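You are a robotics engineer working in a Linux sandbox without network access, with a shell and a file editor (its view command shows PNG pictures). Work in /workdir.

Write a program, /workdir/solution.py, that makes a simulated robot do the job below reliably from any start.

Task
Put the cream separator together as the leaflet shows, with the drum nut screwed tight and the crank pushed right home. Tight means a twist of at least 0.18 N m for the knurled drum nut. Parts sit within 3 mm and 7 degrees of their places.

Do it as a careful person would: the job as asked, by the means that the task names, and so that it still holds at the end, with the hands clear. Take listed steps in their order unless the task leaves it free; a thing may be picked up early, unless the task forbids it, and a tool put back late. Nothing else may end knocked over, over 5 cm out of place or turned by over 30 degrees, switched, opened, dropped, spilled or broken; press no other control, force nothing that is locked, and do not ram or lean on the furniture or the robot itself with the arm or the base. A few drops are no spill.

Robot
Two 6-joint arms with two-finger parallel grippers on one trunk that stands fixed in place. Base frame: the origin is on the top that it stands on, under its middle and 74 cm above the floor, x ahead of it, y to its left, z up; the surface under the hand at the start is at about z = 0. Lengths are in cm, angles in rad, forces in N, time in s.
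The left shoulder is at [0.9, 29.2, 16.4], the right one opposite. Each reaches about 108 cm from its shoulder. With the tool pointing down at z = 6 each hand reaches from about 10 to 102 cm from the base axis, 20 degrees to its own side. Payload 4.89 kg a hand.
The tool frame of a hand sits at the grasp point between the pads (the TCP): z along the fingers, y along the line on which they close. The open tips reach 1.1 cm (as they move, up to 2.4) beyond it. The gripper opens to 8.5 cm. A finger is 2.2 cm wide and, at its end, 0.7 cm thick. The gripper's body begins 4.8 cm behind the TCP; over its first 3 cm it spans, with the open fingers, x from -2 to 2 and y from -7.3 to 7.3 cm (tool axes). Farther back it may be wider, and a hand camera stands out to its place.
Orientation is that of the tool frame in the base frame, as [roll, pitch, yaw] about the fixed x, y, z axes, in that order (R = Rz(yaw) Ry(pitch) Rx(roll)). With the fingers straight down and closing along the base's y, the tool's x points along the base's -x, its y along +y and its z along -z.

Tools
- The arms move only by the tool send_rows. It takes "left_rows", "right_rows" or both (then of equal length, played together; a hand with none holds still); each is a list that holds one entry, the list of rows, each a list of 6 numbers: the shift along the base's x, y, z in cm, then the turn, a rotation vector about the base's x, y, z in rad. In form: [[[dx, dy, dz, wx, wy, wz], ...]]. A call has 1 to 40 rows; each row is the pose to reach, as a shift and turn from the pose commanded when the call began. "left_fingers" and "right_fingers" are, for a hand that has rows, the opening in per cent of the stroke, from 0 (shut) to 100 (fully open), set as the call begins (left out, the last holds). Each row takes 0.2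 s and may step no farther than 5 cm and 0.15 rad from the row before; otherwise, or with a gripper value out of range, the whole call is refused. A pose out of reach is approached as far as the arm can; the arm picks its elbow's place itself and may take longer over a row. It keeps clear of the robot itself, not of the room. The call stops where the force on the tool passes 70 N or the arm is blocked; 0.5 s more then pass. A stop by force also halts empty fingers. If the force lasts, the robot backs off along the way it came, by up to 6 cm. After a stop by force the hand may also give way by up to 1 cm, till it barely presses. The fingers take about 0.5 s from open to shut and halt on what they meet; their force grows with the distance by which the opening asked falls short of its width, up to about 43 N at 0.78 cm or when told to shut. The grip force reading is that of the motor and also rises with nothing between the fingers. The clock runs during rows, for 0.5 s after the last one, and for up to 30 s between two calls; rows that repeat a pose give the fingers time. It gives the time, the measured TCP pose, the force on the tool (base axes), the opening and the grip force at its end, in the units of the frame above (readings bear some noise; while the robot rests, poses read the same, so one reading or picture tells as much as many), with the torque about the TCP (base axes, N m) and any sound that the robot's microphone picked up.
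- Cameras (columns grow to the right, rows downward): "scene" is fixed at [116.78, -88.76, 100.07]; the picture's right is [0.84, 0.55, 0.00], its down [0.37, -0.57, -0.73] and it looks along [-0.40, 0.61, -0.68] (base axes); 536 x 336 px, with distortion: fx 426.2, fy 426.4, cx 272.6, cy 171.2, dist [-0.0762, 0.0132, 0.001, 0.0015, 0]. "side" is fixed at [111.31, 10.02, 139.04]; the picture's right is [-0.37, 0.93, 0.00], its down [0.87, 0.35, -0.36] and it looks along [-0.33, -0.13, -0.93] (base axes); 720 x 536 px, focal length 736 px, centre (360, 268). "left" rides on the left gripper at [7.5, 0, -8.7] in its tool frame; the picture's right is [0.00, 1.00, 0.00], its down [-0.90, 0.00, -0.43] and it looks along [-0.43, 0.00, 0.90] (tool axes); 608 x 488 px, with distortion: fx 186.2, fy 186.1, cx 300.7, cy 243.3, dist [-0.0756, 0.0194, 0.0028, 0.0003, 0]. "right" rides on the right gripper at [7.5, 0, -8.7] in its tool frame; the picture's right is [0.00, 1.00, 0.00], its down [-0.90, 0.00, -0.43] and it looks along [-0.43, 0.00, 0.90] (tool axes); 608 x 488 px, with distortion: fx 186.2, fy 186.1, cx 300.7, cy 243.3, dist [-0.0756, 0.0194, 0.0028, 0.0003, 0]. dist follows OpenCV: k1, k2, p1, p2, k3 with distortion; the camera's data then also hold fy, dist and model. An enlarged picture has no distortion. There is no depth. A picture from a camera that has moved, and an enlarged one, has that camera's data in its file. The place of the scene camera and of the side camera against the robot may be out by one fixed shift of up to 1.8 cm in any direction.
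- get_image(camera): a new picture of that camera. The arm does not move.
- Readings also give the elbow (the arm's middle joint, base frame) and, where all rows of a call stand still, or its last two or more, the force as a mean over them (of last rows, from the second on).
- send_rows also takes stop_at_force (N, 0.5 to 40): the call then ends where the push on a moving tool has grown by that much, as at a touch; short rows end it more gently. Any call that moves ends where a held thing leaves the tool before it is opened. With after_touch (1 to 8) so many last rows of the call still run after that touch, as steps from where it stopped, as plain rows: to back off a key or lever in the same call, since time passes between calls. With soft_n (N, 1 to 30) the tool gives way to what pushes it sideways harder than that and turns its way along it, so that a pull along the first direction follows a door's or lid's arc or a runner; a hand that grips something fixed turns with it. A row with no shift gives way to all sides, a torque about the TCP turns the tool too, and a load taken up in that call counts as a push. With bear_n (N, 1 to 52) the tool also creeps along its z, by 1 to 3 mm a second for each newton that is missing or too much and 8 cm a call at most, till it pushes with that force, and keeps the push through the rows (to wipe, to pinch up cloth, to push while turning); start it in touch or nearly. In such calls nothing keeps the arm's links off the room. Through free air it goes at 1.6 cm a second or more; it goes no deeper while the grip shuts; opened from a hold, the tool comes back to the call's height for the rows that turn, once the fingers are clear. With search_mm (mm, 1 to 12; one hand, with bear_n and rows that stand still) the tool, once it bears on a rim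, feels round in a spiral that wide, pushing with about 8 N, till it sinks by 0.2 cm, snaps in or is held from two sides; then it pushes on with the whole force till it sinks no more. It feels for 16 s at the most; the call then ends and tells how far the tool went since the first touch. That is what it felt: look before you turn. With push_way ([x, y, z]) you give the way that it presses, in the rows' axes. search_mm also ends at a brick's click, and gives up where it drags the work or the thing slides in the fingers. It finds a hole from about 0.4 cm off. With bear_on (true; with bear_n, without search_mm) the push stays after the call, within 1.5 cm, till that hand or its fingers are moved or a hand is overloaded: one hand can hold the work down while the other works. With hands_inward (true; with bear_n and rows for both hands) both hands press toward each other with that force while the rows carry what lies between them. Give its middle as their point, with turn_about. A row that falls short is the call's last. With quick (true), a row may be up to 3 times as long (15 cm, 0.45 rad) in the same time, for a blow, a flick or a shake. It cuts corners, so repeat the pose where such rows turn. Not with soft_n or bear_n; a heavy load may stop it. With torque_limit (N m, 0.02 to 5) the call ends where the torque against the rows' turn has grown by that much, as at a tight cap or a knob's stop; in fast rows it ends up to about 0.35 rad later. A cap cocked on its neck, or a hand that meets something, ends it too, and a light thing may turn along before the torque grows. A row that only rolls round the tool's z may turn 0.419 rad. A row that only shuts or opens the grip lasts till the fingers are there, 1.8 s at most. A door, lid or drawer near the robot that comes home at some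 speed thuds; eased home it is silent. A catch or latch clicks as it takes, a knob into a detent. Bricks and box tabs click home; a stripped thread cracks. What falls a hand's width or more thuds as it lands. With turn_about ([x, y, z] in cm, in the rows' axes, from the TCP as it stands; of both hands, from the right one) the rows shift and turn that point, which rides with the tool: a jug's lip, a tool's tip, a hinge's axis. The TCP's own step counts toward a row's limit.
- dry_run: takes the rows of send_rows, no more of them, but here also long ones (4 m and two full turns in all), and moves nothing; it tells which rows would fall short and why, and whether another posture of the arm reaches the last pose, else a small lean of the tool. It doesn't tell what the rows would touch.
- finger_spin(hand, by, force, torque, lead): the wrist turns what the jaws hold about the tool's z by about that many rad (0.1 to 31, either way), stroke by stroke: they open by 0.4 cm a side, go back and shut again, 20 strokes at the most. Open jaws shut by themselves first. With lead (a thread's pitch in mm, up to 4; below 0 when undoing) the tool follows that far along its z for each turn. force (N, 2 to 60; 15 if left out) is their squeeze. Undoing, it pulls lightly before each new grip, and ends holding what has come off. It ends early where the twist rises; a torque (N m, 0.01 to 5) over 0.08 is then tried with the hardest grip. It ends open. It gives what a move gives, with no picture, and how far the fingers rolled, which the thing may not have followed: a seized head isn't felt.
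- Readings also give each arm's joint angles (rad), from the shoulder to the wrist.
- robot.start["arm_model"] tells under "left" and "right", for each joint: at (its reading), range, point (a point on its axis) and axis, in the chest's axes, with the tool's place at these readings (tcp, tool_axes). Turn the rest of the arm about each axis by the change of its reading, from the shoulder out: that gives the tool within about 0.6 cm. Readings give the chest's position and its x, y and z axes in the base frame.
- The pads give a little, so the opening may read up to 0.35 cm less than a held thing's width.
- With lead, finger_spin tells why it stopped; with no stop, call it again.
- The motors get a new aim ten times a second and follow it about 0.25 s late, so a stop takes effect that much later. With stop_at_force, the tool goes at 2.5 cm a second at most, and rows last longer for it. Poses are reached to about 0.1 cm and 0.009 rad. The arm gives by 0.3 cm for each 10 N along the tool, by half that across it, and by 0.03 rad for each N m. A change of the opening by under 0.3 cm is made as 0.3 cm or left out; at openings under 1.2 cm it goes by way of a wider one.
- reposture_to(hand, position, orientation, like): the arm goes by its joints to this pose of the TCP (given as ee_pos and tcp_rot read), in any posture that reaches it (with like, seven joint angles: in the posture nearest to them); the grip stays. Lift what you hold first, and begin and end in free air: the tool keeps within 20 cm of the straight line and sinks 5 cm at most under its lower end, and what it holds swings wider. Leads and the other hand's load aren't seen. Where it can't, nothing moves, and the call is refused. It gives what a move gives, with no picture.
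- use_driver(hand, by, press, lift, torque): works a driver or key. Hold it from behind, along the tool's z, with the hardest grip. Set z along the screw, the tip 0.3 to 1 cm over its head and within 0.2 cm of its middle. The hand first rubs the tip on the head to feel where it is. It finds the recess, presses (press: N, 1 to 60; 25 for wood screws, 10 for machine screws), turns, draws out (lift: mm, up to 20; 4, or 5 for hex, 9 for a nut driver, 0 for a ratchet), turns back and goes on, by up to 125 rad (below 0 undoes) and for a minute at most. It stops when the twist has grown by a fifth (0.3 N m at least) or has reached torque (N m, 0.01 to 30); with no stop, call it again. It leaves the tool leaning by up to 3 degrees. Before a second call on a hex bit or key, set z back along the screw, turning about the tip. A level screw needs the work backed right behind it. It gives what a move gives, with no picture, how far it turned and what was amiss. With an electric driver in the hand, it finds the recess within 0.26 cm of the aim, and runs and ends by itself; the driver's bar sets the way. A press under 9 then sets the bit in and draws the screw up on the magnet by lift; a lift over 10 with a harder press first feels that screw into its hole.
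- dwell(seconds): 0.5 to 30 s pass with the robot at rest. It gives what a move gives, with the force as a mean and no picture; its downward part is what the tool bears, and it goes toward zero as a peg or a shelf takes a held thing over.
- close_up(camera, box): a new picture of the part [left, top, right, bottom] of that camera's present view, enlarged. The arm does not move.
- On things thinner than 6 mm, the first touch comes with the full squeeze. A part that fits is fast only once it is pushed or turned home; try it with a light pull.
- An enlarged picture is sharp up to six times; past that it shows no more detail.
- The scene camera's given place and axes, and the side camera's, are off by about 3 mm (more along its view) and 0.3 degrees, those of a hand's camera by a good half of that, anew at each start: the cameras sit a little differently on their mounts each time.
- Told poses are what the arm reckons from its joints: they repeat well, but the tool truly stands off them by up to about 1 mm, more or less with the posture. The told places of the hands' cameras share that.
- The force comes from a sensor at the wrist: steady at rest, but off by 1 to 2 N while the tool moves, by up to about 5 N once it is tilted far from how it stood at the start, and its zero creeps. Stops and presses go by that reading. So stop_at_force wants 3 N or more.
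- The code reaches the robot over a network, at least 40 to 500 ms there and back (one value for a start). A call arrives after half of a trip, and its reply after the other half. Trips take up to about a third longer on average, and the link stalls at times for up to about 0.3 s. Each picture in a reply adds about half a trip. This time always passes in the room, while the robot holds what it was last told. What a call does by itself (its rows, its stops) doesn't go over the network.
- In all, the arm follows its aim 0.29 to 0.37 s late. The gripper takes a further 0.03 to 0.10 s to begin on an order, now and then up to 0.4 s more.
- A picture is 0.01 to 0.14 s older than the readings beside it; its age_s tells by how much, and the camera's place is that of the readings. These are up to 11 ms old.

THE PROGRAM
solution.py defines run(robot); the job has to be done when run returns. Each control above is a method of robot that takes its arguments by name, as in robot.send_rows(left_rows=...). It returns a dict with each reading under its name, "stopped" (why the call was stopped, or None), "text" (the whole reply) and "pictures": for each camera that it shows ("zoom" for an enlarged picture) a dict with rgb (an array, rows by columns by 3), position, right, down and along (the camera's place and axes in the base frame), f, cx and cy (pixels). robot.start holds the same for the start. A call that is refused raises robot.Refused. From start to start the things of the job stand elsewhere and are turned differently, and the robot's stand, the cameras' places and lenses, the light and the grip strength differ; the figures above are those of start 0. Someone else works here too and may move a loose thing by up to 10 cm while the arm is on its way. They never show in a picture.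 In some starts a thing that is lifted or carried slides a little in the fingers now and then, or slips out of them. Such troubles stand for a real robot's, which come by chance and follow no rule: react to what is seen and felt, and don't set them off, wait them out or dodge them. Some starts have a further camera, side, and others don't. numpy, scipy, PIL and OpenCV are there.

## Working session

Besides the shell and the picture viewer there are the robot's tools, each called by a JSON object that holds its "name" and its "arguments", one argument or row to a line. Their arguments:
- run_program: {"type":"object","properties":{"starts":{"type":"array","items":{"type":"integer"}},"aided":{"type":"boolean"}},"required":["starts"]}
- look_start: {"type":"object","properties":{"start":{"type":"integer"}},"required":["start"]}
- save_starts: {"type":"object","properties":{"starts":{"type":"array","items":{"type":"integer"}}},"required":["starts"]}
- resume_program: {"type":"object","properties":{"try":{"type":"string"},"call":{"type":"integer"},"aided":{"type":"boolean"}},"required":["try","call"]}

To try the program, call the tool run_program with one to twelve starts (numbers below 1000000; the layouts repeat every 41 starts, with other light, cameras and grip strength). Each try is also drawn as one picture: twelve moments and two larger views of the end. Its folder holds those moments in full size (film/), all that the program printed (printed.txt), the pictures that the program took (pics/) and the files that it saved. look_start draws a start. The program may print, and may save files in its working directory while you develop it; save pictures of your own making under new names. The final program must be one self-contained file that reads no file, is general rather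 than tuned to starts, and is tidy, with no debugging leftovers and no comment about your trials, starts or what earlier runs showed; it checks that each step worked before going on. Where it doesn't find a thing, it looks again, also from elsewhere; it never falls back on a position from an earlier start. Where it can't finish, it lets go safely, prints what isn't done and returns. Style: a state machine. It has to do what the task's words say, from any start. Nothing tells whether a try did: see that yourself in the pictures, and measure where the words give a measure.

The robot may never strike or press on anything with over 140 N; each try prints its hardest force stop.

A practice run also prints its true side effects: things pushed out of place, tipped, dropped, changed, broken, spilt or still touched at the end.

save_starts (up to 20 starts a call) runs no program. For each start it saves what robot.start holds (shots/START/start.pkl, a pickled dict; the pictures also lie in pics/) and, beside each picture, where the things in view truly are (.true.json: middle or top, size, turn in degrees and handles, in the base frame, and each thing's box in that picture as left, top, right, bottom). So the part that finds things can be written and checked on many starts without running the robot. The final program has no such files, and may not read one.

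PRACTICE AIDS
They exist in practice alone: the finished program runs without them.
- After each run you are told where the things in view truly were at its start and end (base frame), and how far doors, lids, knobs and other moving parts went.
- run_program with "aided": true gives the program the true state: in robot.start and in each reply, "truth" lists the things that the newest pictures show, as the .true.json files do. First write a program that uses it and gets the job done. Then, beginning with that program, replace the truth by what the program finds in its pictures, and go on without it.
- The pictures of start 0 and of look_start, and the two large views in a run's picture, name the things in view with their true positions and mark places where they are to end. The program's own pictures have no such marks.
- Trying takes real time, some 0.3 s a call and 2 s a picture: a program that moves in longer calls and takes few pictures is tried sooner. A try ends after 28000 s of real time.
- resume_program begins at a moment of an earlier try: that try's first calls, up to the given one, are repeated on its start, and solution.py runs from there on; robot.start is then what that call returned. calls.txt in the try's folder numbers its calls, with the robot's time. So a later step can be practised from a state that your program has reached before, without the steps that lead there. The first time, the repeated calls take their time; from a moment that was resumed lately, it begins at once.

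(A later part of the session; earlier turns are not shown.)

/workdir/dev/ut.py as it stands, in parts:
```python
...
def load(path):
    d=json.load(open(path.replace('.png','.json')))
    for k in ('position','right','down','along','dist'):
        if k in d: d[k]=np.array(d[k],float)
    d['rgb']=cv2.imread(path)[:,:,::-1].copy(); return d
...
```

```bash
cd /workdir/dev; cat c_vis.py f_find.py
```

```text
# ------------------------------------------------------------------ vision

class View:
    """An enlarged picture (these have no distortion) and the place of its camera."""

    def __init__(self, picture, correction=None, known=None):
        self.rgb = np.ascontiguousarray(picture["rgb"])
        right, along = unit(picture["right"]), unit(picture["along"])
        right = unit(right - along * (right @ along))
        self.camera = Pose(picture["position"], np.c_[right, np.cross(along, right), along])
        if correction is not None:
            self.camera = self.camera @ correction
        self.f, self.centre = float(picture["f"]), np.array([picture["cx"], picture["cy"]], float) - PIXEL_MIDDLE
        self.size = np.array(self.rgb.shape[1::-1])
        self.known = np.ones(self.rgb.shape[:2], bool) if known is None else known
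        self.blinds = []  # shapes and poses that hide a part of the picture
        self.tone = cv2.GaussianBlur(np.sqrt(self.rgb.astype(np.float32) + 8), (0, 0), 0.8)
        slope = np.linalg.norm(self.tone[::4, 2::4] - self.tone[::4, :-2:4], axis=2) / 2
        self.grain = float(np.quantile(slope[self.known[::4, 2::4]], 0.4)) + 0.02

    @property
    def eye(self):
        return self.camera.p

    def project(self, points):
        q = (np.asarray(points, float) - self.camera.p) @ self.camera.R
        return self.centre + self.f * q[..., :2] / np.maximum(q[..., 2:], 1e-3)

    def rays(self, pixels):
        q = (np.asarray(pixels, float) - self.centre) / self.f
        return np.concatenate([q, np.ones_like(q[..., :1])], -1) @ self.camera.R.T

    def on_plane(self, pixels, height):
        rays = self.rays(pixels)
        return self.eye + rays * (height - self.eye[2]) / rays[..., 2:]

    def scale(self, point):
        """Pixels to the cm at this point."""
        return self.f / max((point - self.eye) @ self.camera.axis, 1.0)

    def shows(self, pixels, margin=3):
        inside = ((pixels >= margin) & (pixels <= self.size - 1 - margin)).all(axis=-1)
        column, row = np.clip(pixels, 0, self.size - 1).astype(int).T
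        return inside & self.known[row, column]

    def sample(self, image, pixels):
        pixels = np.asarray(pixels, np.float32)
        flat = pixels.reshape(len(pixels), -1, 2)
        values = cv2.remap(image, flat, None, cv2.INTER_LINEAR, borderMode=cv2.BORDER_REPLICATE)
        return values.reshape(pixels.shape[:-1] + image.shape[2:])

    def edge_profiles(self, pixels, normals, reach):
        """How clear an edge is (0 to 1) at each whole step of -reach..reach pixels along the normals."""
        along = normals[:, ::-1] * [1, -1]
        grid = (pixels[:, None, None] + np.arange(-reach - 2, reach + 3)[:, None, None] * normals[:, None, None]
                + np.array([-2.0, 0.0, 2.0])[:, None] * along[:, None, None])
        tone = self.sample(self.tone, grid)
        mean = tone.mean(axis=2)
        across = np.linalg.norm(mean[:, 2:] - mean[:, :-2], axis=2) / 2
        lengthwise = np.linalg.norm(tone[:, 1:-1, 2] - tone[:, 1:-1, 0], axis=2) / 4
        before, here, after = across[:, :-2], across[:, 1:-1], across[:, 2:]
        peak = (here > before) & (here >= after)
        offset = np.arange(-reach, reach + 1) + 0.5 * (after - before) / np.maximum(2 * here - before - after, 1e-6) * peak
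        strength = np.maximum(here - 1.5 * lengthwise[:, 1:-1] - self.grain, 0)
        return offset, peak * strength / (strength + 2.5 * self.grain)


PIXEL_MIDDLE = 0.5


class Fit:
    """A shape's pose, with the share of its edges that the pictures confirm."""

    def __init__(self, pose, support=0.0, count=0):
        self.pose, self.support, self.count = pose, support, count


def seen_edges(shape, pose, view, others):
    return shape.edges(pose, view.eye, max(6.0 / view.scale(pose(shape.middle)), 0.12), [*view.blinds, *others])


def edge_terms(shape, pose, view, blur, model):
    """Pairs a shape's edges with the picture's: world points, pixel normals, offsets, weights and matches."""
    scale = view.scale(pose(shape.middle))
    points, ways = model
    world = pose(points)
    pixels = view.project(world)
    normals = unit(view.project(world + 0.01 * ways @ pose.R.T) - pixels)[:, ::-1] * [1, -1]
    inside = view.shows(pixels)
    if inside.sum() < 4:
        return None
    world, pixels, normals = world[inside], pixels[inside], normals[inside]
    sigma = max(blur * scale, 0.9)
    offset, clear = view.edge_profiles(pixels, normals, int(np.ceil(2.5 * sigma)))
    like = clear * np.exp(-0.5 * (offset / sigma) ** 2)
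    total = like.sum(axis=1)
    return world, normals, (like * offset).sum(axis=1) / (total + 1e-9), total / (total + 0.25) / sigma ** 2, like.max(axis=1)


def pixel_slopes(view, world, normals):
    """How far each point's image moves along its normal for a shift of the point."""
    q = (world - view.eye) @ view.camera.R
    slopes = np.c_[normals, -(normals * q[:, :2]).sum(axis=1) / q[:, 2]] * (view.f / q[:, 2:])
    return slopes @ view.camera.R.T


def fit_shape(shape, pose, views, free, others=(), blurs=(0.2, 0.1, 0.05, 0.025), frame=np.eye(3)):
    """Moves a shape till its edges lie on those of the pictures.

    free gives how far the pose is in doubt: three shifts and three turns in the axes of frame.
    """
    start, free = pose, np.asarray(free, float)
    support, count = 0.0, 0
    for blur in blurs:
        models = [seen_edges(shape, pose, view, others) for view in views]
        for _ in range(6):
            drift = np.r_[(pose.p - start.p) @ frame, rotvec_of(pose.R @ start.R.T) @ frame] / np.maximum(free, 1e-9)
            H, g, likes = np.eye(6), -drift * (free > 0), [np.zeros(0)]
            for view, model in zip(views, models):
                terms = edge_terms(shape, pose, view, blur, model)
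                if terms:
                    world, normals, offset, weight, like = terms
                    slopes = pixel_slopes(view, world, normals)
                    J = np.c_[slopes @ frame, np.cross(world - pose.p, slopes) @ frame] * free
                    H, g = H + 0.25 * (J.T * weight) @ J, g + 0.25 * J.T @ (weight * offset)
                    likes.append(like)
            step = 1.4 * np.linalg.solve(H, g) * free
            pose = pose.shifted(frame @ step[:3]).turned(turn(frame @ step[3:]))
            likes = np.concatenate(likes)
            support, count = float(likes.mean()) if len(likes) else 0.0, len(likes)
            if np.linalg.norm(step[:3]) + shape.radius * np.linalg.norm(step[3:]) < 0.04 * blur:
                break
    return Fit(pose, support, count)


def calibrate(shape, pose, views):
    """Finds how a hand's camera truly sits on its mount, from views of one thing that stands level."""
    free = np.array([0.5, 0.5, 0.03, 0, 0, 0.05, 0.2, 0.2, 0.3, 0.004, 0.004, 0.004])
    told, total, correction = [view.camera for view in views], np.zeros(12), Pose()
    for blur in np.repeat([0.25, 0.15, 0.08, 0.04, 0.025], 4):
        H, g = np.eye(12), -total
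        for view in views:
            terms = edge_terms(shape, pose, view, blur, seen_edges(shape, pose, view, ()))
            if terms:
                world, normals, offset, weight, _ = terms
                slopes, R = pixel_slopes(view, world, normals), view.camera.R
                J = np.c_[slopes, np.cross(world - pose.p, slopes), -slopes @ R, -np.cross(world - view.eye, slopes) @ R]
                H, g = H + 0.02 * ((J * free).T * weight) @ (J * free), g + 0.02 * (J * free).T @ (weight * offset)
        step = np.linalg.solve(H, g)
        total, step = total + step, step * free
        pose, correction = pose.shifted(step[:3]).turned(turn(step[3:6])), correction @ Pose(step[6:9], turn(step[9:]))
        for view, camera in zip(views, told):
            view.camera = camera @ correction
    return pose, correction



# ----------------------------------------------------------------- finding

CELL = 0.28  # the step of the search over the bench
BINS = 12  # edge directions told apart
LEVELS = (0.0, 0.8, 1.7)  # of the bench, the tray and the pegs' shoulders


class TopView(View):
    """Pictures taken from one place, joined into one that looks straight down."""

    def __init__(self, views, scale=14.0):
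        eye = views[0].eye
        corners = np.vstack([view.on_plane(view.size * [[0, 0], [0, 1], [1, 0], [1, 1]], 0) for view in views])
        low, high = np.maximum(corners.min(axis=0), eye - 42), np.minimum(corners.max(axis=0), eye + 42)
        size = ((high - low)[1::-1] * scale).astype(int)
        grid = np.stack(np.meshgrid(np.arange(size[0]), np.arange(size[1])), -1)
        ground = np.concatenate([low[:2] + grid[..., ::-1] / scale, np.zeros(grid.shape[:2] + (1,))], -1)
        total, weights = np.zeros(grid.shape[:2] + (3,), np.float32), np.zeros(grid.shape[:2], np.float32)
        for view in views:
            pixels = view.project(ground).astype(np.float32)
            weight = np.clip(np.minimum(pixels, view.size - 1 - pixels).min(axis=2), 0, 30).astype(np.float32) ** 2
            total += weight[..., None] * cv2.remap(view.rgb, pixels, None, cv2.INTER_CUBIC, borderMode=cv2.BORDER_REPLICATE)
            weights += weight
        rgb = (total / np.maximum(weights, 1e-6)[..., None]).astype(np.uint8)
        cx, cy = (eye - low)[1::-1] * scale + PIXEL_MIDDLE
        super().__init__(dict(rgb=rgb, position=eye, right=Y, along=-Z, f=scale * eye[2], cx=cx, cy=cy), known=weights > 9)
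        self.blinds = views[0].blinds

    def evidence(self):
        """For each direction, how clear the nearest edge is (0 to 254); 255 where the picture shows nothing."""
        gx, gy = (cv2.Sobel(self.tone, cv2.CV_32F, *order, scale=1 / 8) for order in ((1, 0), (0, 1)))
        xx, yy, xy = (gx * gx).sum(2), (gy * gy).sum(2), (gx * gy).sum(2)
        angle, size = 0.5 * np.arctan2(2 * xy, xx - yy), np.sqrt(np.hypot(xx - yy, 2 * xy))
        grid = np.stack(np.meshgrid(np.arange(self.size[0]), np.arange(self.size[1])), -1)
        across = np.stack([np.cos(angle), np.sin(angle)], -1)
        peak = (size >= self.sample(size, grid + across)) & (size >= self.sample(size, grid - across))
        strength = np.maximum(size - 1.5 * self.grain, 0) * peak
        clear = strength / (strength + 3 * self.grain)
        blind = cv2.erode(np.pad(self.known[1:-1, 1:-1], 1).astype(np.uint8), np.ones((9, 9))) == 0
        maps = []
        for k in range(BINS):
            aligned = clear * np.exp(-0.5 * (wrap(angle - k * np.pi / BINS, np.pi) / 0.22) ** 2)
            spread = cv2.blur(cv2.dilate(aligned.astype(np.float32), np.ones((5, 5))), (3, 3))
            maps.append(np.where(blind, 255, spread * 254).astype(np.uint8))
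        return np.array(maps)

    def blank(self, thing):
        """Leaves out what a flat thing covers."""
        outline = cv2.convexHull(self.project(thing.pose(thing.shape.hull)).astype(np.int32))
        self.known = cv2.fillConvexPoly(self.known.astype(np.uint8), outline, 0) > 0
        self.__dict__.pop("evidence", None)

    def scores(self, shape, pose, xs, ys):
        """How well the shape's edges show with it shifted to each x and y; NaN where too much of it is out of view."""
        pose = Pose([xs.mean(), ys.mean(), pose.p[2]], pose.R)
        points, ways = shape.edges(pose, self.eye, max(shape.radius / 14, 0.3))
        keep = np.linspace(0, len(points) - 1, min(len(points), 160 if shape.radius > 15 else 90)).astype(int)
        world, ways = pose(points[keep]), ways[keep] @ pose.R.T
        along = self.project(world + 0.01 * ways) - self.project(world)
        bins = np.round(np.arctan2(-along[:, 0], along[:, 1]) * BINS / np.pi).astype(int) % BINS
        gain = self.f / (self.eye[2] - world[:, 2:])
        rows = self.centre[1] + gain * (world[:, :1] + xs - pose.p[0] - self.eye[0])
        columns = self.centre[0] + gain * (world[:, 1:2] + ys - pose.p[1] - self.eye[1])
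        rows = np.clip(rows + 0.5, 0, self.size[1] - 1).astype(np.int32) + (bins[:, None] * self.size[1]).astype(np.int32)
        columns = np.clip(columns + 0.5, 0, self.size[0] - 1).astype(np.int32)
        values = self.evidence.take((rows * np.int32(self.size[0]))[:, :, None] + columns[:, None, :])
        blind = (values == 255).sum(axis=0, dtype=np.int32)
        total, count = values.sum(axis=0, dtype=np.int32) - 255 * blind, len(keep) - blind
        return np.where(count > (0.3 if shape.radius > 15 else 0.55) * len(keep), total / 254 / (count + 0.1 * blind + 1e-9), np.nan)


def resting(shape, R, level=0.0):
    """The pose with these axes whose lowest point is at this level."""
    return Pose(Z * (level - (shape.hull @ R[2]).min()), R)


def rests(part, thorough):
    """The turns in which to look for a part."""
    if part in FIXTURES:
        return [turn(Z * yaw) for yaw in np.radians(np.arange(-40, 41, 2) if thorough else np.arange(-6, 7, 1.5))]
    tilts = part.tilts
    if thorough and part is not stand:
        tilts = np.union1d(tilts, np.radians([0, 22, 45, 68, 90, 112, 135, 158, 180]))
    found = []
    for tilt in tilts:
        lying = abs(np.sin(tilt)) > 0.1
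        period = FULL if lying else 0 if part.core else part.period
        reach = np.linalg.norm(((part.shape.hull - part.shape.middle) @ turn(X * tilt).T)[:, :2], axis=1).max()
        count = int(np.clip(period * reach / 0.6, 1, 36))
        found += [turn(Z * period * k / count) @ turn(X * tilt) for k in range(count)]
    return found


def scan(part, views, area, thorough):
    """The likeliest poses of a part in an area (two corners), best first."""
    shape, peaks = part.core or part.shape, []
    xs, ys = (np.arange(low, high, CELL) for low, high in zip(*area))
    tiles = [(i, j) for i in np.array_split(np.arange(len(xs)), len(xs) // 90 + 1)
             for j in np.array_split(np.arange(len(ys)), len(ys) // 90 + 1)]
    levels = LEVELS[:1] if part in FIXTURES or part is stand else LEVELS
    for R in rests(part, thorough):
        pose, maps = resting(shape, R, np.mean(levels)), []
        for view in views:
            maps.append(np.full((len(xs), len(ys)), np.nan, np.float32))
            for i, j in tiles:
                maps[-1][np.ix_(i, j)] = view.scores(shape, pose, xs[i], ys[j])
        middle = pose(shape.middle)
        for level in levels:
            shifted, rise = [], level - np.mean(levels)
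            for view, scores in zip(views, maps):
                gain = rise / (view.eye[2] - middle[2] - rise)
                shift = gain * (np.array([xs[0], ys[0]]) + middle[:2] - view.eye[:2]) / CELL
                warp = np.array([[1 + gain, 0, shift[1]], [0, 1 + gain, shift[0]]])
                shifted.append(cv2.warpAffine(scores, warp, scores.shape[::-1], borderValue=np.nan,
                                              flags=cv2.INTER_NEAREST | cv2.WARP_INVERSE_MAP))
            joint = np.nansum(shifted, axis=0) / (np.isfinite(shifted).sum(axis=0) + 0.15).astype(np.float32)
            i, j = np.nonzero((joint >= cv2.dilate(joint, np.ones((7, 7)))) & (joint > 0.15))
            for k in np.argsort(-joint[i, j])[:3 * part.count + 4]:
                peaks.append((joint[i[k], j[k]], pose.shifted([xs[i[k]], ys[j[k]], rise])))
    found = []
    for score, pose in sorted(peaks, key=lambda peak: -peak[0]):
        if all(np.linalg.norm((pose(shape.middle) - other(shape.middle))[:2]) > 1.2 or (pose.axis @ other.axis) < 0.8
               or (part.period and not part.core and abs(pose.R[:, 0] @ other.R[:, 0]) < 0.8) for other in found):
            found.append(pose)
            if len(found) >= 2 * part.count + 5:
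                break
    return found


def colour_fits(part, pose, views):
    """Whether the pictures show the part's colour where it would stand."""
    samples = []
    for view in views:
        points = pose(part.shape.points[::max(len(part.shape.points) // 250, 1)])
        seen = ~part.shape.hides(pose, points + 0.05 * unit(view.eye - points), view.eye)
        pixels = view.project(points[seen] * 0.9 + 0.1 * pose(part.shape.middle))
        pixels = pixels[view.shows(pixels)]
        if len(pixels):
            samples.append(view.sample(view.rgb, pixels).reshape(-1, 3))
    if not samples:
        return False
    r, g, b = np.vstack(samples).T + 6.0
    red, yellow = np.median((r - g) / r), np.median((g - b) / g)
    colour_fits.last = red, yellow
    return {"plain": red < 0.3 and yellow < 0.36, "brass": yellow > 0.4, "red": red > 0.3 and red > yellow,
            "any": True}[part.colour]


class Thing:
    """One thing on the bench."""

    def __init__(self, part, pose, support=1.0):
        self.part, self.shape, self.pose, self.support = part, part.shape, pose, support

    @property
    def middle(self):
        return self.pose(self.shape.middle)

    def footprint(self):
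        return set(map(tuple, np.floor(self.pose(self.shape.points)[:, :2] / 0.7).astype(int).tolist()))


def refine(part, pose, views):
    """Fits a pose that the scan has found."""
    if part.core:
        pose = fit_shape(part.core, pose, views, (0.4, 0.4, 0.3, 0, 0, 0), blurs=(0.25, 0.12)).pose
        turned = [pose @ Pose(R=turn(Z * yaw)) for yaw in np.arange(60) * FULL / 60]
        pose = max(turned, key=lambda p: np.nansum([v.scores(part.shape, p, p.p[:1], p.p[1:2]) for v in views]))
    flat = part in FIXTURES or part is stand
    free = (0.4, 0.4, 0.1, 0, 0, 0.03) if flat else (0.4, 0.4, 0.4, 0.15, 0.15, 0.15)
    fit = fit_shape(part.shape, pose, views, free, blurs=(0.3, 0.15, 0.07))
    return Thing(part, fit.pose, fit.support)


def find(wanted, views, area, taken=(), thorough=False):
    """Looks for things of the wanted kinds (one entry for each) that are none of those taken."""
    candidates = []
    for part in dict.fromkeys(wanted):
        poses = [pose for pose in scan(part, views, area, thorough) if colour_fits(part, pose, views)]
        candidates += [refine(part, pose, views) for pose in poses[:2 * wanted.count(part) + 3 + 5 * thorough]]
    wanted, found = list(wanted), []
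    covered = [thing.footprint() for thing in taken if thing.part not in FIXTURES]
    for thing in sorted(candidates, key=lambda thing: -thing.support):
        ground, lowest = thing.footprint(), thing.pose(thing.shape.hull)[:, 2].min()
        if (thing.part in wanted and thing.support > (0.2 if thing.part in FIXTURES else 0.3) and -0.8 < lowest < 4
                and all(len(ground & other) < 0.45 * min(len(ground), len(other)) for other in covered)):
            wanted.remove(thing.part)
            found.append(thing)
            covered += [] if thing.part in FIXTURES else [ground]
    return found
```

```bash
cd /workdir/dev; cat d_arm.py e_hand.py x_lib.py ut.py mk.sh t_det.py t_det2.py t_mos2.py e16.py
```

```text
# -------------------------------------------------------------------- arms

class Arm:
    """An arm's kinematics, from the model that the robot gives."""

    JOINTS = [0, 1, 3, 4, 5, 6]

    def __init__(self, start, side):
        model = start["arm_model"][side]
        chest = Pose(start["chest position"], np.transpose(start["chest axes"]))
        self.home = np.array(model["at"])[self.JOINTS]
        self.low, self.high = np.array(model["range"])[self.JOINTS].T
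        self.points = chest(np.array(model["point"])[self.JOINTS])
        self.axes = unit(np.array(model["axis"])[self.JOINTS]) @ chest.R.T
        axes = Rotation.from_matrix(np.transpose(model["tool_axes"])).as_matrix()
        self.tool = chest @ Pose(model["tcp"], axes)

    def chain(self, joints):
        """The joints' points and axes, and the tool's pose."""
        R, shift, points, axes = np.eye(3), np.zeros(3), [], []
        for point, axis, angle in zip(self.points, self.axes, joints - self.home):
            points.append(R @ point + shift)
            axes.append(R @ axis)
            R = R @ turn(axis * angle)
            shift = points[-1] - R @ point
        return np.array(points), np.array(axes), Pose(shift, R) @ self.tool

    def solve(self, goal, seed=None):
        """Joint angles for a pose of the tool, with the elbow up, or None."""
        if seed is None:
            upright_goal = Pose(goal.p - 24 * goal.axis - 24 * Z, swing(goal.axis, -Z) @ goal.R)
            seed = self.home.copy()
            swung = heading(upright_goal.p - self.points[0]) - heading(self.tool.p - self.points[0])
            seed[0] += swung * self.axes[0, 2]
            seed[5] += (upright_goal.yaw - self.tool.yaw - swung) * self.axes[5, 2]
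        joints = np.array(seed, float)
        for _ in range(25):
            points, axes, tool = self.chain(joints)
            error = np.r_[(goal.p - tool.p) / 30, cv2.Rodrigues(goal.R @ tool.R.T)[0].ravel()]
            if np.abs(error).max() < 1e-3:
                joints[5] = wrap(joints[5])
                inside = (joints > self.low + 0.06).all() and (joints < self.high - 0.06).all()
                sound = joints[2] > 0.35 and np.sin(joints[4]) * np.sign(self.home[4]) > 0.3
                return joints if inside and sound else None
            J = np.c_[np.cross(axes, tool.p - points) / 30, axes].T
            step = np.linalg.solve(J.T @ J + 1e-4 * np.eye(6), J.T @ error)
            joints += step / max(1.0, np.abs(step).max() / 0.5)
        return None

    def links(self, joints):
        """Spheres (middles, radii) that cover the arm from its shoulder to the gripper's body."""
        (base, shoulder, elbow, wrist1, wrist2, flange), _, tool = self.chain(joints)
        side = unit(shoulder - base)
        forearm, wrist3 = elbow - 13.1 * side, flange - 10 * tool.axis
        capsules = [(base, shoulder + 2 * side, 6), (shoulder, elbow, 5), (elbow + side, forearm + 2 * side, 5.5),
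                    (forearm, wrist1, 3.9), (wrist1, wrist2, 4.3), (wrist2, wrist3, 4.3),
                    (wrist3 - 2 * tool.axis, flange, 4.3)]
        spheres = np.vstack([np.c_[np.linspace(a, b, n), np.full(n, radius)] for a, b, radius in capsules
                             for n in [int(np.linalg.norm(b - a) / 2.5) + 2]])
        return spheres[:, :3], spheres[:, 3]


class Hand:
    """One arm with its gripper and camera."""

    def __init__(self, link, side):
        self.link, self.side = link, side
        start = link.robot.start
        self.arm = Arm(start, side)
        picture = start["pictures"][side]
        self.lens = float(picture["f"]), np.array([picture["cx"], picture["cy"]]), np.array(picture["rgb"].shape[1::-1])
        self.mount = self.pose.inv() @ View(picture).camera
        self.correction = Pose()
        self.calibrated = False
        self.held = None  # the thing in the fingers
        self.hold = Pose()  # its pose in the tool's frame

    def reading(self, name):
        return np.array(self.link.last[f"{self.side}_{name}"], float)

    @property
    def pose(self):
        return Pose(self.reading("ee_pos"), Rotation.from_euler("xyz", self.reading("tcp_rot")).as_matrix())

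    @property
    def joints(self):
        return self.reading("joint angles")[Arm.JOINTS]

    @property
    def opening(self):
        return float(self.reading("gripper_width"))

    @property
    def force(self):
        return self.reading("mean force" if f"{self.side}_mean force" in self.link.last else "contact_force")

    @property
    def camera(self):
        return self.pose @ self.mount @ self.correction

    def play(self, poses, opening=None, **options):
        """Sends poses as rows. Gives why the hand stopped early, or None."""
        if opening is not None:
            options[f"{self.side}_fingers"] = float(np.clip(opening / 8.5 * 100, 0, 100))
        start = self.pose
        while poses:
            rows, before = [], start
            for pose in poses[:40]:
                w = rotvec_of(pose.R @ start.R.T)
                if rows and np.linalg.norm(w) > 2.9:
                    break
                rows.append([float(v) for v in np.r_[pose.p - start.p, w]])
                before = pose
            stopped = self.link.call("send_rows", **{f"{self.side}_rows": [rows]}, **options)["stopped"]
            if stopped:
                return stopped
            poses, start = poses[len(rows):], before
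        return None

    def move(self, *legs, step=4.0, opening=None, **options):
        """Goes through legs, each a pose or a list of poses, easing off at the end of each."""
        poses, here = [], self.pose
        for leg in legs:
            poses += eased([here] + (leg if isinstance(leg, list) else [leg]), step)
            here = poses[-1]
        return self.play(poses + [here], opening, **options)

    def feel(self, goal, force=4.0, step=0.4, **options):
        """Goes straight toward goal till the tool meets something."""
        here = self.pose
        count = int(np.ceil(max(np.linalg.norm(goal.p - here.p) / step,
                                np.linalg.norm(rotvec_of(goal.R @ here.R.T)) / 0.05, 1)))
        poses = [here.toward(goal, (i + 1) / count) for i in range(count)]
        return self.play(poses, stop_at_force=force, **options)

    def fingers(self, opening):
        return self.play([self.pose] * 3, opening)

    def look(self, points, margin=1.0):
        """An enlarged picture that takes in these points."""
        f, centre, size = self.lens
        q = self.camera.inv()(np.atleast_2d(points))
        depth = np.maximum(q[:, 2:], 3.0)
        pixels, pad = centre + f * q[:, :2] / depth, f * margin / depth
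        low, high = np.clip((pixels - pad).min(axis=0), 0, size), np.clip((pixels + pad).max(axis=0), 0, size)
        half = size / 2 * np.clip(((high - low) / size).max(), 1 / 6, 1)
        middle = np.clip((low + high) / 2, half, size - half)
        box = [int(round(v)) for v in np.r_[middle - half, middle + half]]
        view = View(self.link.call("close_up", camera=self.side, box=box)["pictures"]["zoom"], self.correction)
        view.blinds = [(gripper(self.opening), self.pose)]
        return view


def eased(path, step, turn_step=0.13):
    """Poses for rows along a path, with short rows at both ends."""
    lengths = [max(np.linalg.norm(b.p - a.p) / step, np.linalg.norm(rotvec_of(b.R @ a.R.T)) / turn_step, 1e-6)
               for a, b in zip(path, path[1:])]
    marks = np.r_[0, np.cumsum(lengths)]
    for count in range(1, 400):
        speeds = np.minimum(np.minimum(np.arange(count) + 1, count - np.arange(count)) * 0.34, 1)
        if speeds.sum() >= marks[-1]:
            break
    poses = []
    for mark in np.cumsum(speeds) / speeds.sum() * marks[-1]:
        i = min(np.searchsorted(marks, mark), len(lengths)) - 1
        poses.append(path[i].toward(path[i + 1], (mark - marks[i]) / lengths[i]))
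    return poses


class Link:
    """The connection to the robot; keeps the newest readings."""

    def __init__(self, robot):
        self.robot, self.last = robot, robot.start

    def call(self, control, **arguments):
        reply = getattr(self.robot, control)(**arguments)
        self.last = reply if "left_ee_pos" in reply else {**self.last, **reply}
        return reply


# ---- experiment helpers
import pickle, time
def Rz(a): return turn(Z*a)
def tool_at(p,yaw=0.0): return Pose(p,Rz(yaw)@DOWN)
def r2(v): return np.round(np.asarray(v,float),2).tolist()
def ps(P): return '%s yaw %.1f tilt %.1f'%(r2(P.p),np.degrees(P.yaw),np.degrees(P.tilt))
def show(h,tag=''):
    r=h.link.last
    print(tag,'t',r['clock'],r2(h.pose.p),'F',r2(h.force),'T',r2(h.reading('torque')),'w',h.opening,r[h.side+'_finger_force'])
    for l in r['text'].split('\n'):
        if not l.startswith(('clock','left_','right_','chest')) and 'joints allow' not in l and 'changed by as much as was asked' not in l: print('     >',l[:400])
def truth(link,name,near=None):
    T=[t for t in link.last.get('truth',[]) if t['name']==name]
    if near is not None: T.sort(key=lambda t:np.hypot(t['centre'][0]-near[0],t['centre'][1]-near[1]))
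    return T[0] if T else None
def tr(link,name,near=None):
    t=truth(link,name,near); return t and (t['centre'],t['yaw'],t['tilt'],t['foot_top_z'])
NP=[0]
def draw(view,items,tag=''):
    im=view.rgb[:,:,::-1].copy()
    for shape,pose in items:
        pts,_=seen_edges(shape,pose,view,[o for o in items if o[0] is not shape])
        for u,v in view.project(pose(pts)):
            if abs(u)<5000 and abs(v)<5000: cv2.circle(im,(int(u*16),int(v*16)),14,(0,255,0),-1,cv2.LINE_AA,4)
    NP[0]+=1; cv2.imwrite('o%03d_%s.jpg'%(NP[0],tag.replace(' ','_')),im)
def look_at(h,shape,pose,margin=1.0): return h.look(pose(shape.points[::7]),margin)
def view_pose(h,P,dist,yaw,tilt):
    R=Rz(yaw)@turn(-Y*(tilt-0.449))@DOWN
    return Pose(np.array(P,float)-R@h.mount.axis*dist-R@h.mount.p,R)
def calib(h,stand,yaws=(-2.0,0,2.0),zs=(15,27)):
    vs=[]
    for i,z in enumerate(zs):
        for yaw in (yaws if i%2==0 else yaws[::-1]):
            h.move(tool_at([*stand.p[:2],z],yaw),opening=8.5); vs.append(look_at(h,STAND,stand,0.5))
    stand,c=calibrate(STAND,stand,vs); h.correction=h.correction@c
    print(h.side,'calib',r2(c.p),r2(np.degrees(rotvec_of(c.R))),'stand',ps(stand),[r2(fit_shape(STAND,stand,[v],[.3,.3,.3,0,0,.02]).pose.p-stand.p) for v in vs])
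    return stand
class Shim:
    def __init__(s,robot,start): s.r=robot; s.start=start; s.Refused=robot.Refused
    def __getattr__(s,k): return getattr(s.r,k)
def resumed(robot,n):
    link=Link(Shim(robot,pickle.load(open('/workdir/shots/%d/start.pkl'%n,'rb')))); R,L=Hand(link,'right'),Hand(link,'left')
    link.call('dwell',seconds=0.5); return link,R,L
def pick(h,shape,pose,name,w,tip,clear=1.5,yaw=0,free=(.4,.4,.03,0,0,0),up=4,close=0,hi=24,quiet=False):
    top=pose(shape.points)[:,2].max()
    g=lambda z:tool_at([*pose.p[:2],z+tip_reach(w)],yaw)
    h.move(tool_at([*h.pose.p[:2],max(h.pose.p[2],hi)],h.pose.yaw-np.pi),g(hi-2),g(top+2),opening=min(w+clear,8.5))
    v=look_at(h,shape,pose); f=fit_shape(shape,pose,[v],free,blurs=(.4,.2,.1,.05,.025)); print(name,'seen',ps(f.pose),'%.2f'%f.support,tr(h.link,name,pose.p)); pose=f.pose
    draw(v,[(shape,pose)],name+' pick')
    h.move(g(top+.7)); s=h.feel(g(pose.p[2]+tip),step=.5); 
    if s: show(h,'touch')
    h.fingers(close); show(h,'grip'); h.hold=h.pose.inv()@pose
    if h.move(h.pose.shifted(Z*up),step=1.5): show(h,'lift')
    return pose
def inhand(h,shape,name,free=(.2,.2,.1,.05,.05,.05)):
    P=h.pose@h.hold; v=look_at(h,shape,P,.7); f=fit_shape(shape,P,[v],free)
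    draw(v,[(shape,f.pose)],name+' held'); d=f.pose.p-P.p
    print(name,'held d',r2(d),'tilt %.1f'%np.degrees(f.pose.tilt),'%.2f'%f.support,tr(h.link,name,P.p),'est',r2(f.pose.p)); h.hold=h.pose.inv()@f.pose
def put_at(h,P): return P@h.hold.inv()
def level_over(h,xy,z,yaw=None):
    P=h.pose@h.hold; R=swing(P.axis,Z)@P.R
    if yaw is not None: R=Rz(wrap(yaw-(h.pose.yaw-np.pi)))@R
    return put_at(h,Pose([xy[0],xy[1],z],R))
def carry(h,S,z,yaw=None):
    G=level_over(h,S,z,yaw)
    if h.move(Pose([*h.pose.p[:2],max(G.p[2],h.pose.p[2])],h.pose.R),G,step=3): show(h,'carry')
def settle(h,G,n=2):
    for k in range(n):
        if np.linalg.norm(h.pose.p-G.p)<0.025: break
        h.play([G]*2)
def res0(robot):
    link,R,L=resumed(robot,0)
    R.correction=Pose([-0.048,0.05,0],turn([0.00482,-0.00025,-0.00012])); return link,R,L,np.array([50.38,10.19,0])
import json,glob,cv2,numpy as np,sys,os
def load(path):
    d=json.load(open(path.replace('.png','.json')))
    for k in ('position','right','down','along','dist'):
        if k in d: d[k]=np.array(d[k],float)
    d['rgb']=cv2.imread(path)[:,:,::-1].copy(); return d
def montage(ims,cols,size=None):
    if size: ims=[cv2.resize(i,size,interpolation=cv2.INTER_AREA) for i in ims]
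    H=max(i.shape[0] for i in ims); W=max(i.shape[1] for i in ims)
    rows=(len(ims)+cols-1)//cols
    o=np.zeros((rows*H,cols*W,3),np.uint8)
    for k,i in enumerate(ims):
        if i.ndim==2: i=cv2.cvtColor(i,cv2.COLOR_GRAY2BGR)
        o[k//cols*H:k//cols*H+i.shape[0],k%cols*W:k%cols*W+i.shape[1]]=i
    return o
if __name__=='__main__':
    out=sys.argv[1]; cols=int(sys.argv[2]); sc=float(sys.argv[3]); ims=[]
    for f in sys.argv[4:]:
        i=cv2.imread(f); i=cv2.resize(i,None,fx=sc,fy=sc,interpolation=cv2.INTER_AREA if sc<1 else cv2.INTER_CUBIC)
        cv2.putText(i,os.path.basename(f)[:-4],(3,14),0,0.45,(0,255,255),1); ims.append(i)
    cv2.imwrite(out,montage(ims,cols))
def ray(p,u,v):
    d=p['along']+p['right']*(u-p['cx'])/p['f']+p['down']*(v-p['cy'])/p['f']; return d/np.linalg.norm(d)
def tri(*a):
    A=np.zeros((3,3)); b=np.zeros(3)
    for p,u,v in a:
        d=ray(p,u,v); M=np.eye(3)-np.outer(d,d); A+=M; b+=M@p['position']
    return np.linalg.solve(A,b)
def onz(p,u,v,z):
    d=ray(p,u,v); return p['position']+d*(z-p['position'][2])/d[2]
def lib(*files):
    ns={}
    exec(compile('\n'.join(open('/workdir/dev/'+f).read() for f in files),'/workdir/dev/_all.py','exec'),ns)
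    open('/workdir/dev/_all.py','w').write('\n'.join(open('/workdir/dev/'+f).read() for f in files))
    return ns
def overlay(view,items,others=(),up=1,col=(0,255,0),step=None):
    im=cv2.resize(view.rgb[:,:,::-1],None,fx=up,fy=up,interpolation=cv2.INTER_CUBIC)
    for shape,pose in items:
        pts,_=shape.edges(pose,view.eye,step or max(6/view.scale(pose(shape.middle)),0.12),[o for o in others if o[0] is not shape])
        for u,v in view.project(pose(pts)):
            if abs(u)<5000 and abs(v)<5000: cv2.circle(im,(int(((u+.5)*up-.5)*16),int(((v+.5)*up-.5)*16)),16,col,-1,cv2.LINE_AA,4)
    return im
#!/bin/bash
cd /workdir/dev; cat "$@" > /workdir/solution.py
import os; os.environ['OMP_NUM_THREADS']='1'; os.environ['OPENBLAS_NUM_THREADS']='1'
import sys; sys.path.insert(0,'/workdir/dev')
from ut import *
globals().update(lib('a_geom.py','b_parts.py','b_table.py','c_vis.py','f_find.py'))
import pickle,time
cv2.setNumThreads(1)
def sv(n):
    o=[]
    for p,k in pickle.load(open(f'/workdir/surveys/{n}.pkl','rb')):
        v=TopView.__new__(TopView); View.__init__(v,p,known=k); o.append(v)
    return o
NAMES={'separator stand':'stand','drum seal':'seal','milk distributor':'distributor','drum hood':'hood','milk float':'float','milk stopper':'stopper','separator crank':'crank'}
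def truth(n):
    T={}
    for f in glob.glob(f'/workdir/shots/{n%41}/pics/*.true.json'):
        for t in json.load(open(f))['things']: T[(t['name'],tuple(t['centre']))]=dict(t,name=NAMES.get(t['name'],t['name']))
    return list(T.values())
def err(th,T):
    c=[t for t in T if t['name']==th.part.name]
    return min([np.linalg.norm(th.middle-t['centre']) for t in c]) if c else -1
if __name__=='__main__':
    n=int(sys.argv[1]); A,C,B,D=sv(n); T=truth(n)
    for part in FIXTURES+[stand]+PARTS:
        t0=time.time(); o=[]; ts=0
        for views,area in (([A,B],((18,-58),(80,3))),([C,D],((18,-3),(80,56)))):
            t1=time.time(); c=scan(part,views,area,False); ts+=time.time()-t1
            for p in c:
                th=refine(part,p,views); o.append((th,colour_fits(part,th.pose,views)))
        o.sort(key=lambda x:-x[0].support)
        print(part.name,'%.1f %.1fs'%(ts,time.time()-t0-ts))
        for th,col in o[:part.count+2]: print('    %.2f'%th.support,np.round(th.middle,1),'tilt %.0f yaw %.0f err %.1f'%(np.degrees(th.pose.tilt),np.degrees(th.pose.yaw),err(th,T)),np.round(col,2))
from t_det import *
from multiprocessing import Pool
def job(n):
    A,C,B,D=sv(n); T=truth(n); t0=time.time(); out=[]
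    th=find([leaflet],[B,D],((20,-15),(48,25)))
    for v in (A,B,C,D): v.blank(th[0])
    th+=find([tray],[A,B],((25,-50),(55,-10)))+find([mat],[C,D],((35,15),(70,55)))
    want=[stand]+[p for p in PARTS for _ in range(p.count)]
    c=[]
    for views,area in (([A,B],((16,-60),(82,3))),([C,D],((16,-3),(82,58)))):
        f=find(want,views,area)
        for t in f: colour_fits(t.part,t.pose,views); t.col=colour_fits.last
        c+=f
    c.sort(key=lambda t:-t.support); cov=[]; rej=[]
    for t in c:
        g=t.footprint()
        if t.part in want and all(len(g&o)<.45*min(len(g),len(o)) for o in cov): want.remove(t.part); th.append(t); cov.append(g)
        elif all(len(g&o)<.45*min(len(g),len(o)) for o in cov): rej.append('%s %.2f'%(t.part.name,t.support))
    bad=['%s err %.1f s %.2f'%(t.part.name,err(t,T),t.support) for t in th if err(t,T)>.7]
    print(n,'%.0fs'%(time.time()-t0),'missing',[p.name for p in want],'bad',bad,'spare',rej,flush=True)
    im=[overlay(v,[(t.shape,t.pose) for t in th],step=.3) for v in (A,C,B,D)]
    cv2.imwrite(f'/workdir/surveys/{n}.jpg',montage(im,2))
    pickle.dump([(t.part.name,t.pose.p,t.pose.R,t.support) for t in th],open(f'/workdir/surveys/{n}_found.pkl','wb'))
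    return [(t.part.name,t.support,*getattr(t,'col',(0,0)),np.degrees(t.pose.tilt),*t.pose.p) for t in th]
if __name__=='__main__':
    ns=[int(a) for a in sys.argv[1:]] or sorted(int(os.path.basename(f)[:-4]) for f in glob.glob('/workdir/surveys/*.pkl') if 'found' not in f)
    R=sum(Pool(2).map(job,ns,1),[])
    np.set_printoptions(suppress=True,linewidth=200)
    for p in FIXTURES+[stand]+PARTS:
        a=np.array([r[1:] for r in R if r[0]==p.name]); print('%-14s'%p.name,len(a),np.round(a.min(0),2),np.round(a.max(0),2))
import sys; sys.path.insert(0,'/workdir/dev')
from ut import *
globals().update(lib('a_geom.py','b_parts.py','c_vis.py','f_find.py'))
import pickle
os.makedirs('/workdir/surveys',exist_ok=True)
ims=[]
for r in sys.argv[1:]:
    fs=sorted(glob.glob(f'{r}/pics/*zoom.png'))[:16]
    ms=[mosaic([View(load(f)) for f in fs[4*k:4*k+4]]) for k in range(4)]
    n=int(r.split('start')[-1])
    pickle.dump([(dict(rgb=m.rgb,position=m.eye,right=Y,along=-Z,f=m.f,cx=m.centre[0]+.5,cy=m.centre[1]+.5),m.known) for m in ms],open(f'/workdir/surveys/{n}.pkl','wb'))
    m=ms[0],ms[1]; g=np.stack(np.meshgrid(np.arange(-62,66,.3),np.arange(18,82,.3)),-1); P=np.concatenate([g[...,::-1],0*g[...,:1]],-1)
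    a,b,c=[cv2.remap(v.rgb,v.project(P).astype(np.float32),None,cv2.INTER_AREA) for v in (ms[0],ms[3],ms[1])]
    im=np.where((g[...,:1]<-8),a,np.where(g[...,:1]<20,b,c))[:,:,::-1].copy(); cv2.putText(im,str(n),(3,14),0,.5,(0,255,255),1); ims.append(im)
cv2.imwrite('/workdir/pics/m.png',montage(ims,3))
def run(robot):
    link=Link(robot); R,L=Hand(link,'right'),Hand(link,'left')
    def shots(h,y):
        for x in (33.5,64):
            for dy in (-17.5,17.5):
                h.look([[x+a,y+dy+b,0] for a in (-15.5,15.5) for b in (-18,18)],0)
    L.move(tool_at([57,32,42]),opening=8.5); R.move(tool_at([57,-32,42]),opening=8.5)
    shots(R,-30); shots(L,30)
    R.move(tool_at([53,-8,42])); shots(R,-12)
    R.move(tool_at([57,-32,42])); L.move(tool_at([53,10,42])); shots(L,14)
```

```bash
cd /workdir; ls pics | head -80; ls runs | tail -40; ls surveys; du -sh runs; df -h . | tail -1; nproc; free -g
```

```text
leaflet0.png
m.png
m1.png
m2.png
m_side0.png
m_side1.png
ov0.png
ov1.png
ov2.png
ov3.png
ov4.png
003_start0
004_start0
005_start0
006_start0
007_start0
008_start0
009_start0
009_start13
009_start23
010_start0
011_start13
012_start0
013_start0
014_start0
015_start0
016_start0
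017_start0
018_start0
019_start0
020_start0
021_start0
022_start0
022_start20
023_start12
023_start13
023_start21
023_start25
023_start28
023_start3
023_start31
023_start34
023_start38
023_start7
0.jpg
0.pkl
0_found.pkl
12.jpg
12.pkl
12_found.pkl
13.jpg
13.pkl
13_found.pkl
20.jpg
20.pkl
20_found.pkl
21.jpg
21.pkl
21_found.pkl
25.jpg
25.pkl
25_found.pkl
28.jpg
28.pkl
28_found.pkl
3.jpg
3.pkl
31.jpg
31.pkl
31_found.pkl
34.jpg
34.pkl
34_found.pkl
38.jpg
38.pkl
38_found.pkl
3_found.pkl
7.jpg
7.pkl
7_found.pkl
391M	runs
/dev/vda        252G  2.4G   79G   3% /
2
               total        used        free      shared  buff/cache   available
Mem:               3           0           3           0           0           3
Swap:              0           0           0
```

View /workdir/pics/leaflet0.png

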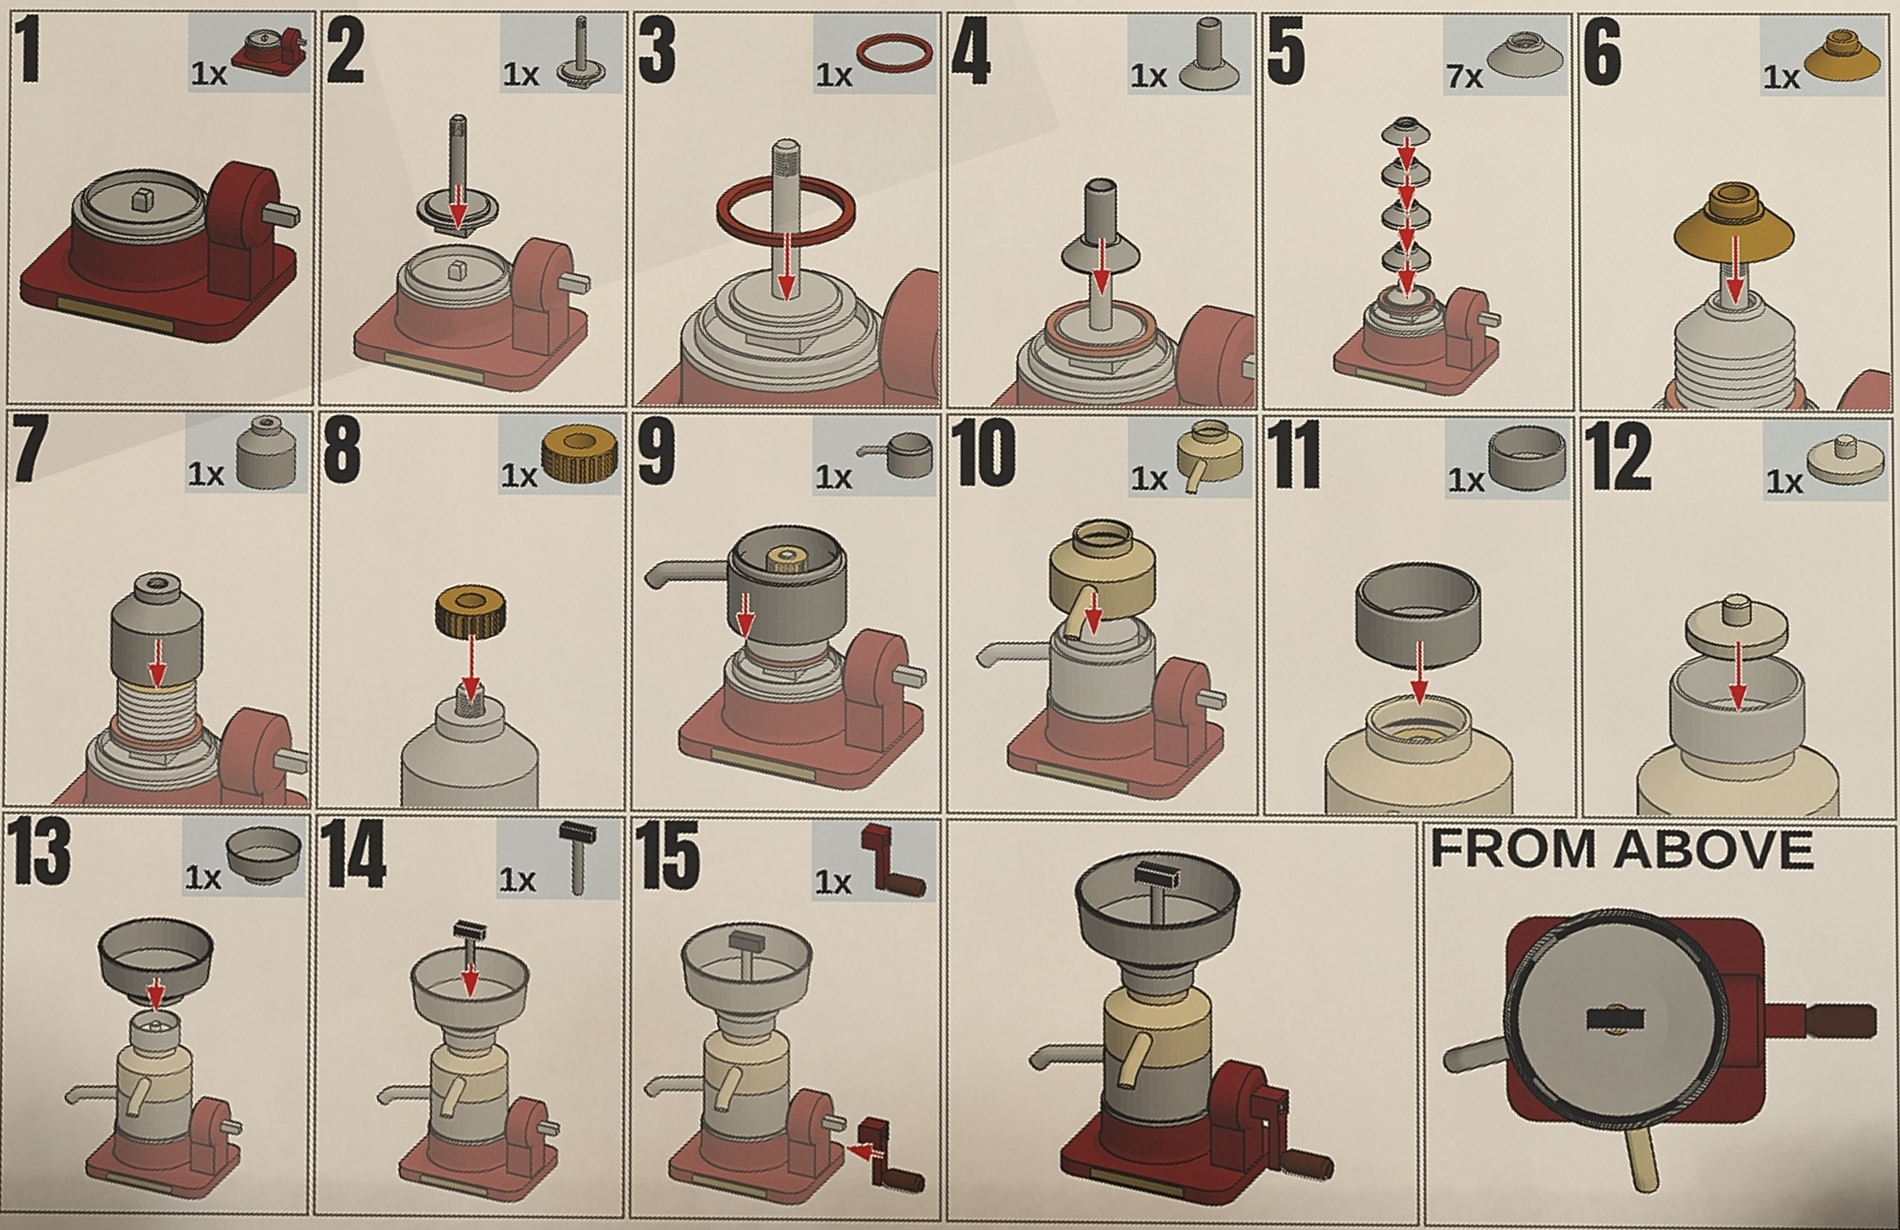

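View /workdir/start0/pics/000_side.png

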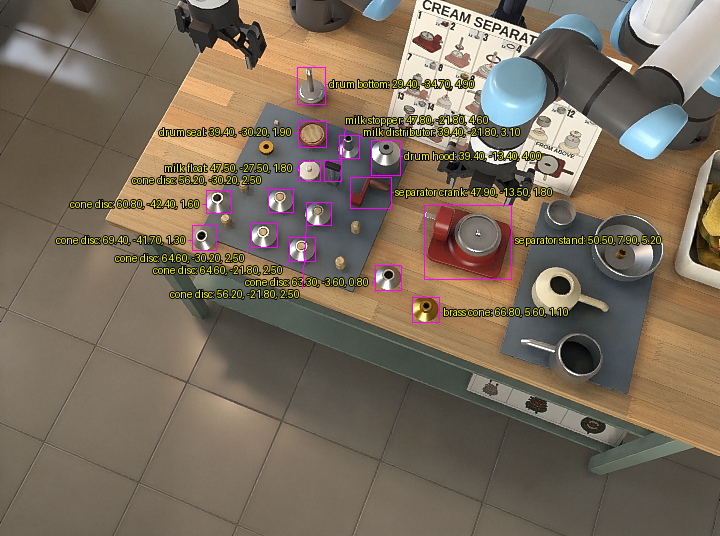

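```bash
cd /workdir/dev; cat > t_stat.py <<'E'
import json,glob,numpy as np,collections
L={}
for n in range(40):
    T={}
    for f in glob.glob(f'/workdir/shots/{n}/pics/*.true.json'):
        for t in json.load(open(f))['things']: T[(t['name'],tuple(t['centre']))]=t
    L[n]=list(T.values())
print(L[0][0])
by=collections.defaultdict(list)
for n,ts in L.items():
    for t in ts: by[t['name']].append((n,t))
for k,v in by.items():
    c=np.array([t['centre'] for n,t in v]); ti=np.array([t.get('tilt',0) for n,t in v])
    print('%-18s'%k,len(v),np.round(c.min(0),0),np.round(c.max(0),0),'tilted:',[(n,int(t.get('tilt',0))) for n,t in v if t.get('tilt',0)>4])
E
python3 t_stat.py
```

```text
{'name': 'separator stand', 'centre': [50.5, 7.9, 5.2], 'size': [17.6, 12.4, 10.3], 'yaw': -86.0, 'tilt': 0, 'foot_top_z': [0.0, 10.3], 'box': [250, 135, 343, 202]}
separator stand    40 [43. -4.  5.] [63. 18.  5.] tilted: []
drum bottom        40 [ 22. -48.   2.] [ 47. -18.   6.] tilted: [(20, 107), (21, 107), (28, 40), (31, 40)]
drum seal          40 [ 34. -40.   2.] [ 45. -20.   2.] tilted: []
milk distributor   40 [ 27. -33.   2.] [ 48. -11.   3.] tilted: []
cone disc          280 [ 45. -54.   1.] [75. 31.  3.] tilted: [(0, 12), (1, 12), (1, 11), (2, 6), (3, 13), (4, 15), (5, 17), (6, 13), (7, 25), (10, 12), (10, 13), (11, 16), (11, 16), (12, 14), (13, 12), (15, 13), (15, 13), (17, 17), (18, 12), (20, 17), (21, 12), (21, 13), (21, 17), (22, 12), (23, 10), (26, 10), (27, 14), (27, 12), (29, 10), (29, 17), (31, 12), (31, 12), (31, 15), (32, 13), (32, 13), (33, 14), (34, 17), (35, 17), (36, 11), (37, 13), (38, 12), (38, 16), (38, 13)]
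brass cone         40 [ 51. -22.   1.] [72. 25.  3.] tilted: [(30, 11)]
drum hood          40 [ 33. -23.   3.] [45. 14.  4.] tilted: [(28, 12)]
milk float         40 [ 43. -40.   2.] [ 55. -19.   2.] tilted: []
milk stopper       40 [ 41. -39.   1.] [75. -9.  5.] tilted: [(1, 89), (2, 89), (4, 89), (5, 89), (6, 89), (7, 89), (9, 89), (10, 89), (12, 89), (15, 89), (16, 89), (17, 89), (18, 85), (19, 89), (20, 83), (24, 89), (25, 89), (28, 89), (30, 89), (31, 89), (34, 89), (37, 98), (38, 89)]
separator crank    40 [ 43. -24.   2.] [54. -4.  2.] tilted: [(0, 90), (1, 90), (2, 90), (3, 90), (4, 90), (5, 90), (6, 90), (7, 90), (8, 90), (9, 90), (10, 90), (11, 90), (12, 90), (13, 90), (14, 90), (15, 90), (16, 90), (17, 90), (18, 90), (19, 90), (20, 90), (21, 90), (22, 90), (23, 90), (24, 90), (25, 90), (26, 90), (27, 90), (28, 90), (29, 90), (30, 90), (31, 90), (32, 90), (33, 90), (34, 90), (35, 90), (36, 90), (37, 90), (38, 90), (39, 90)]
```

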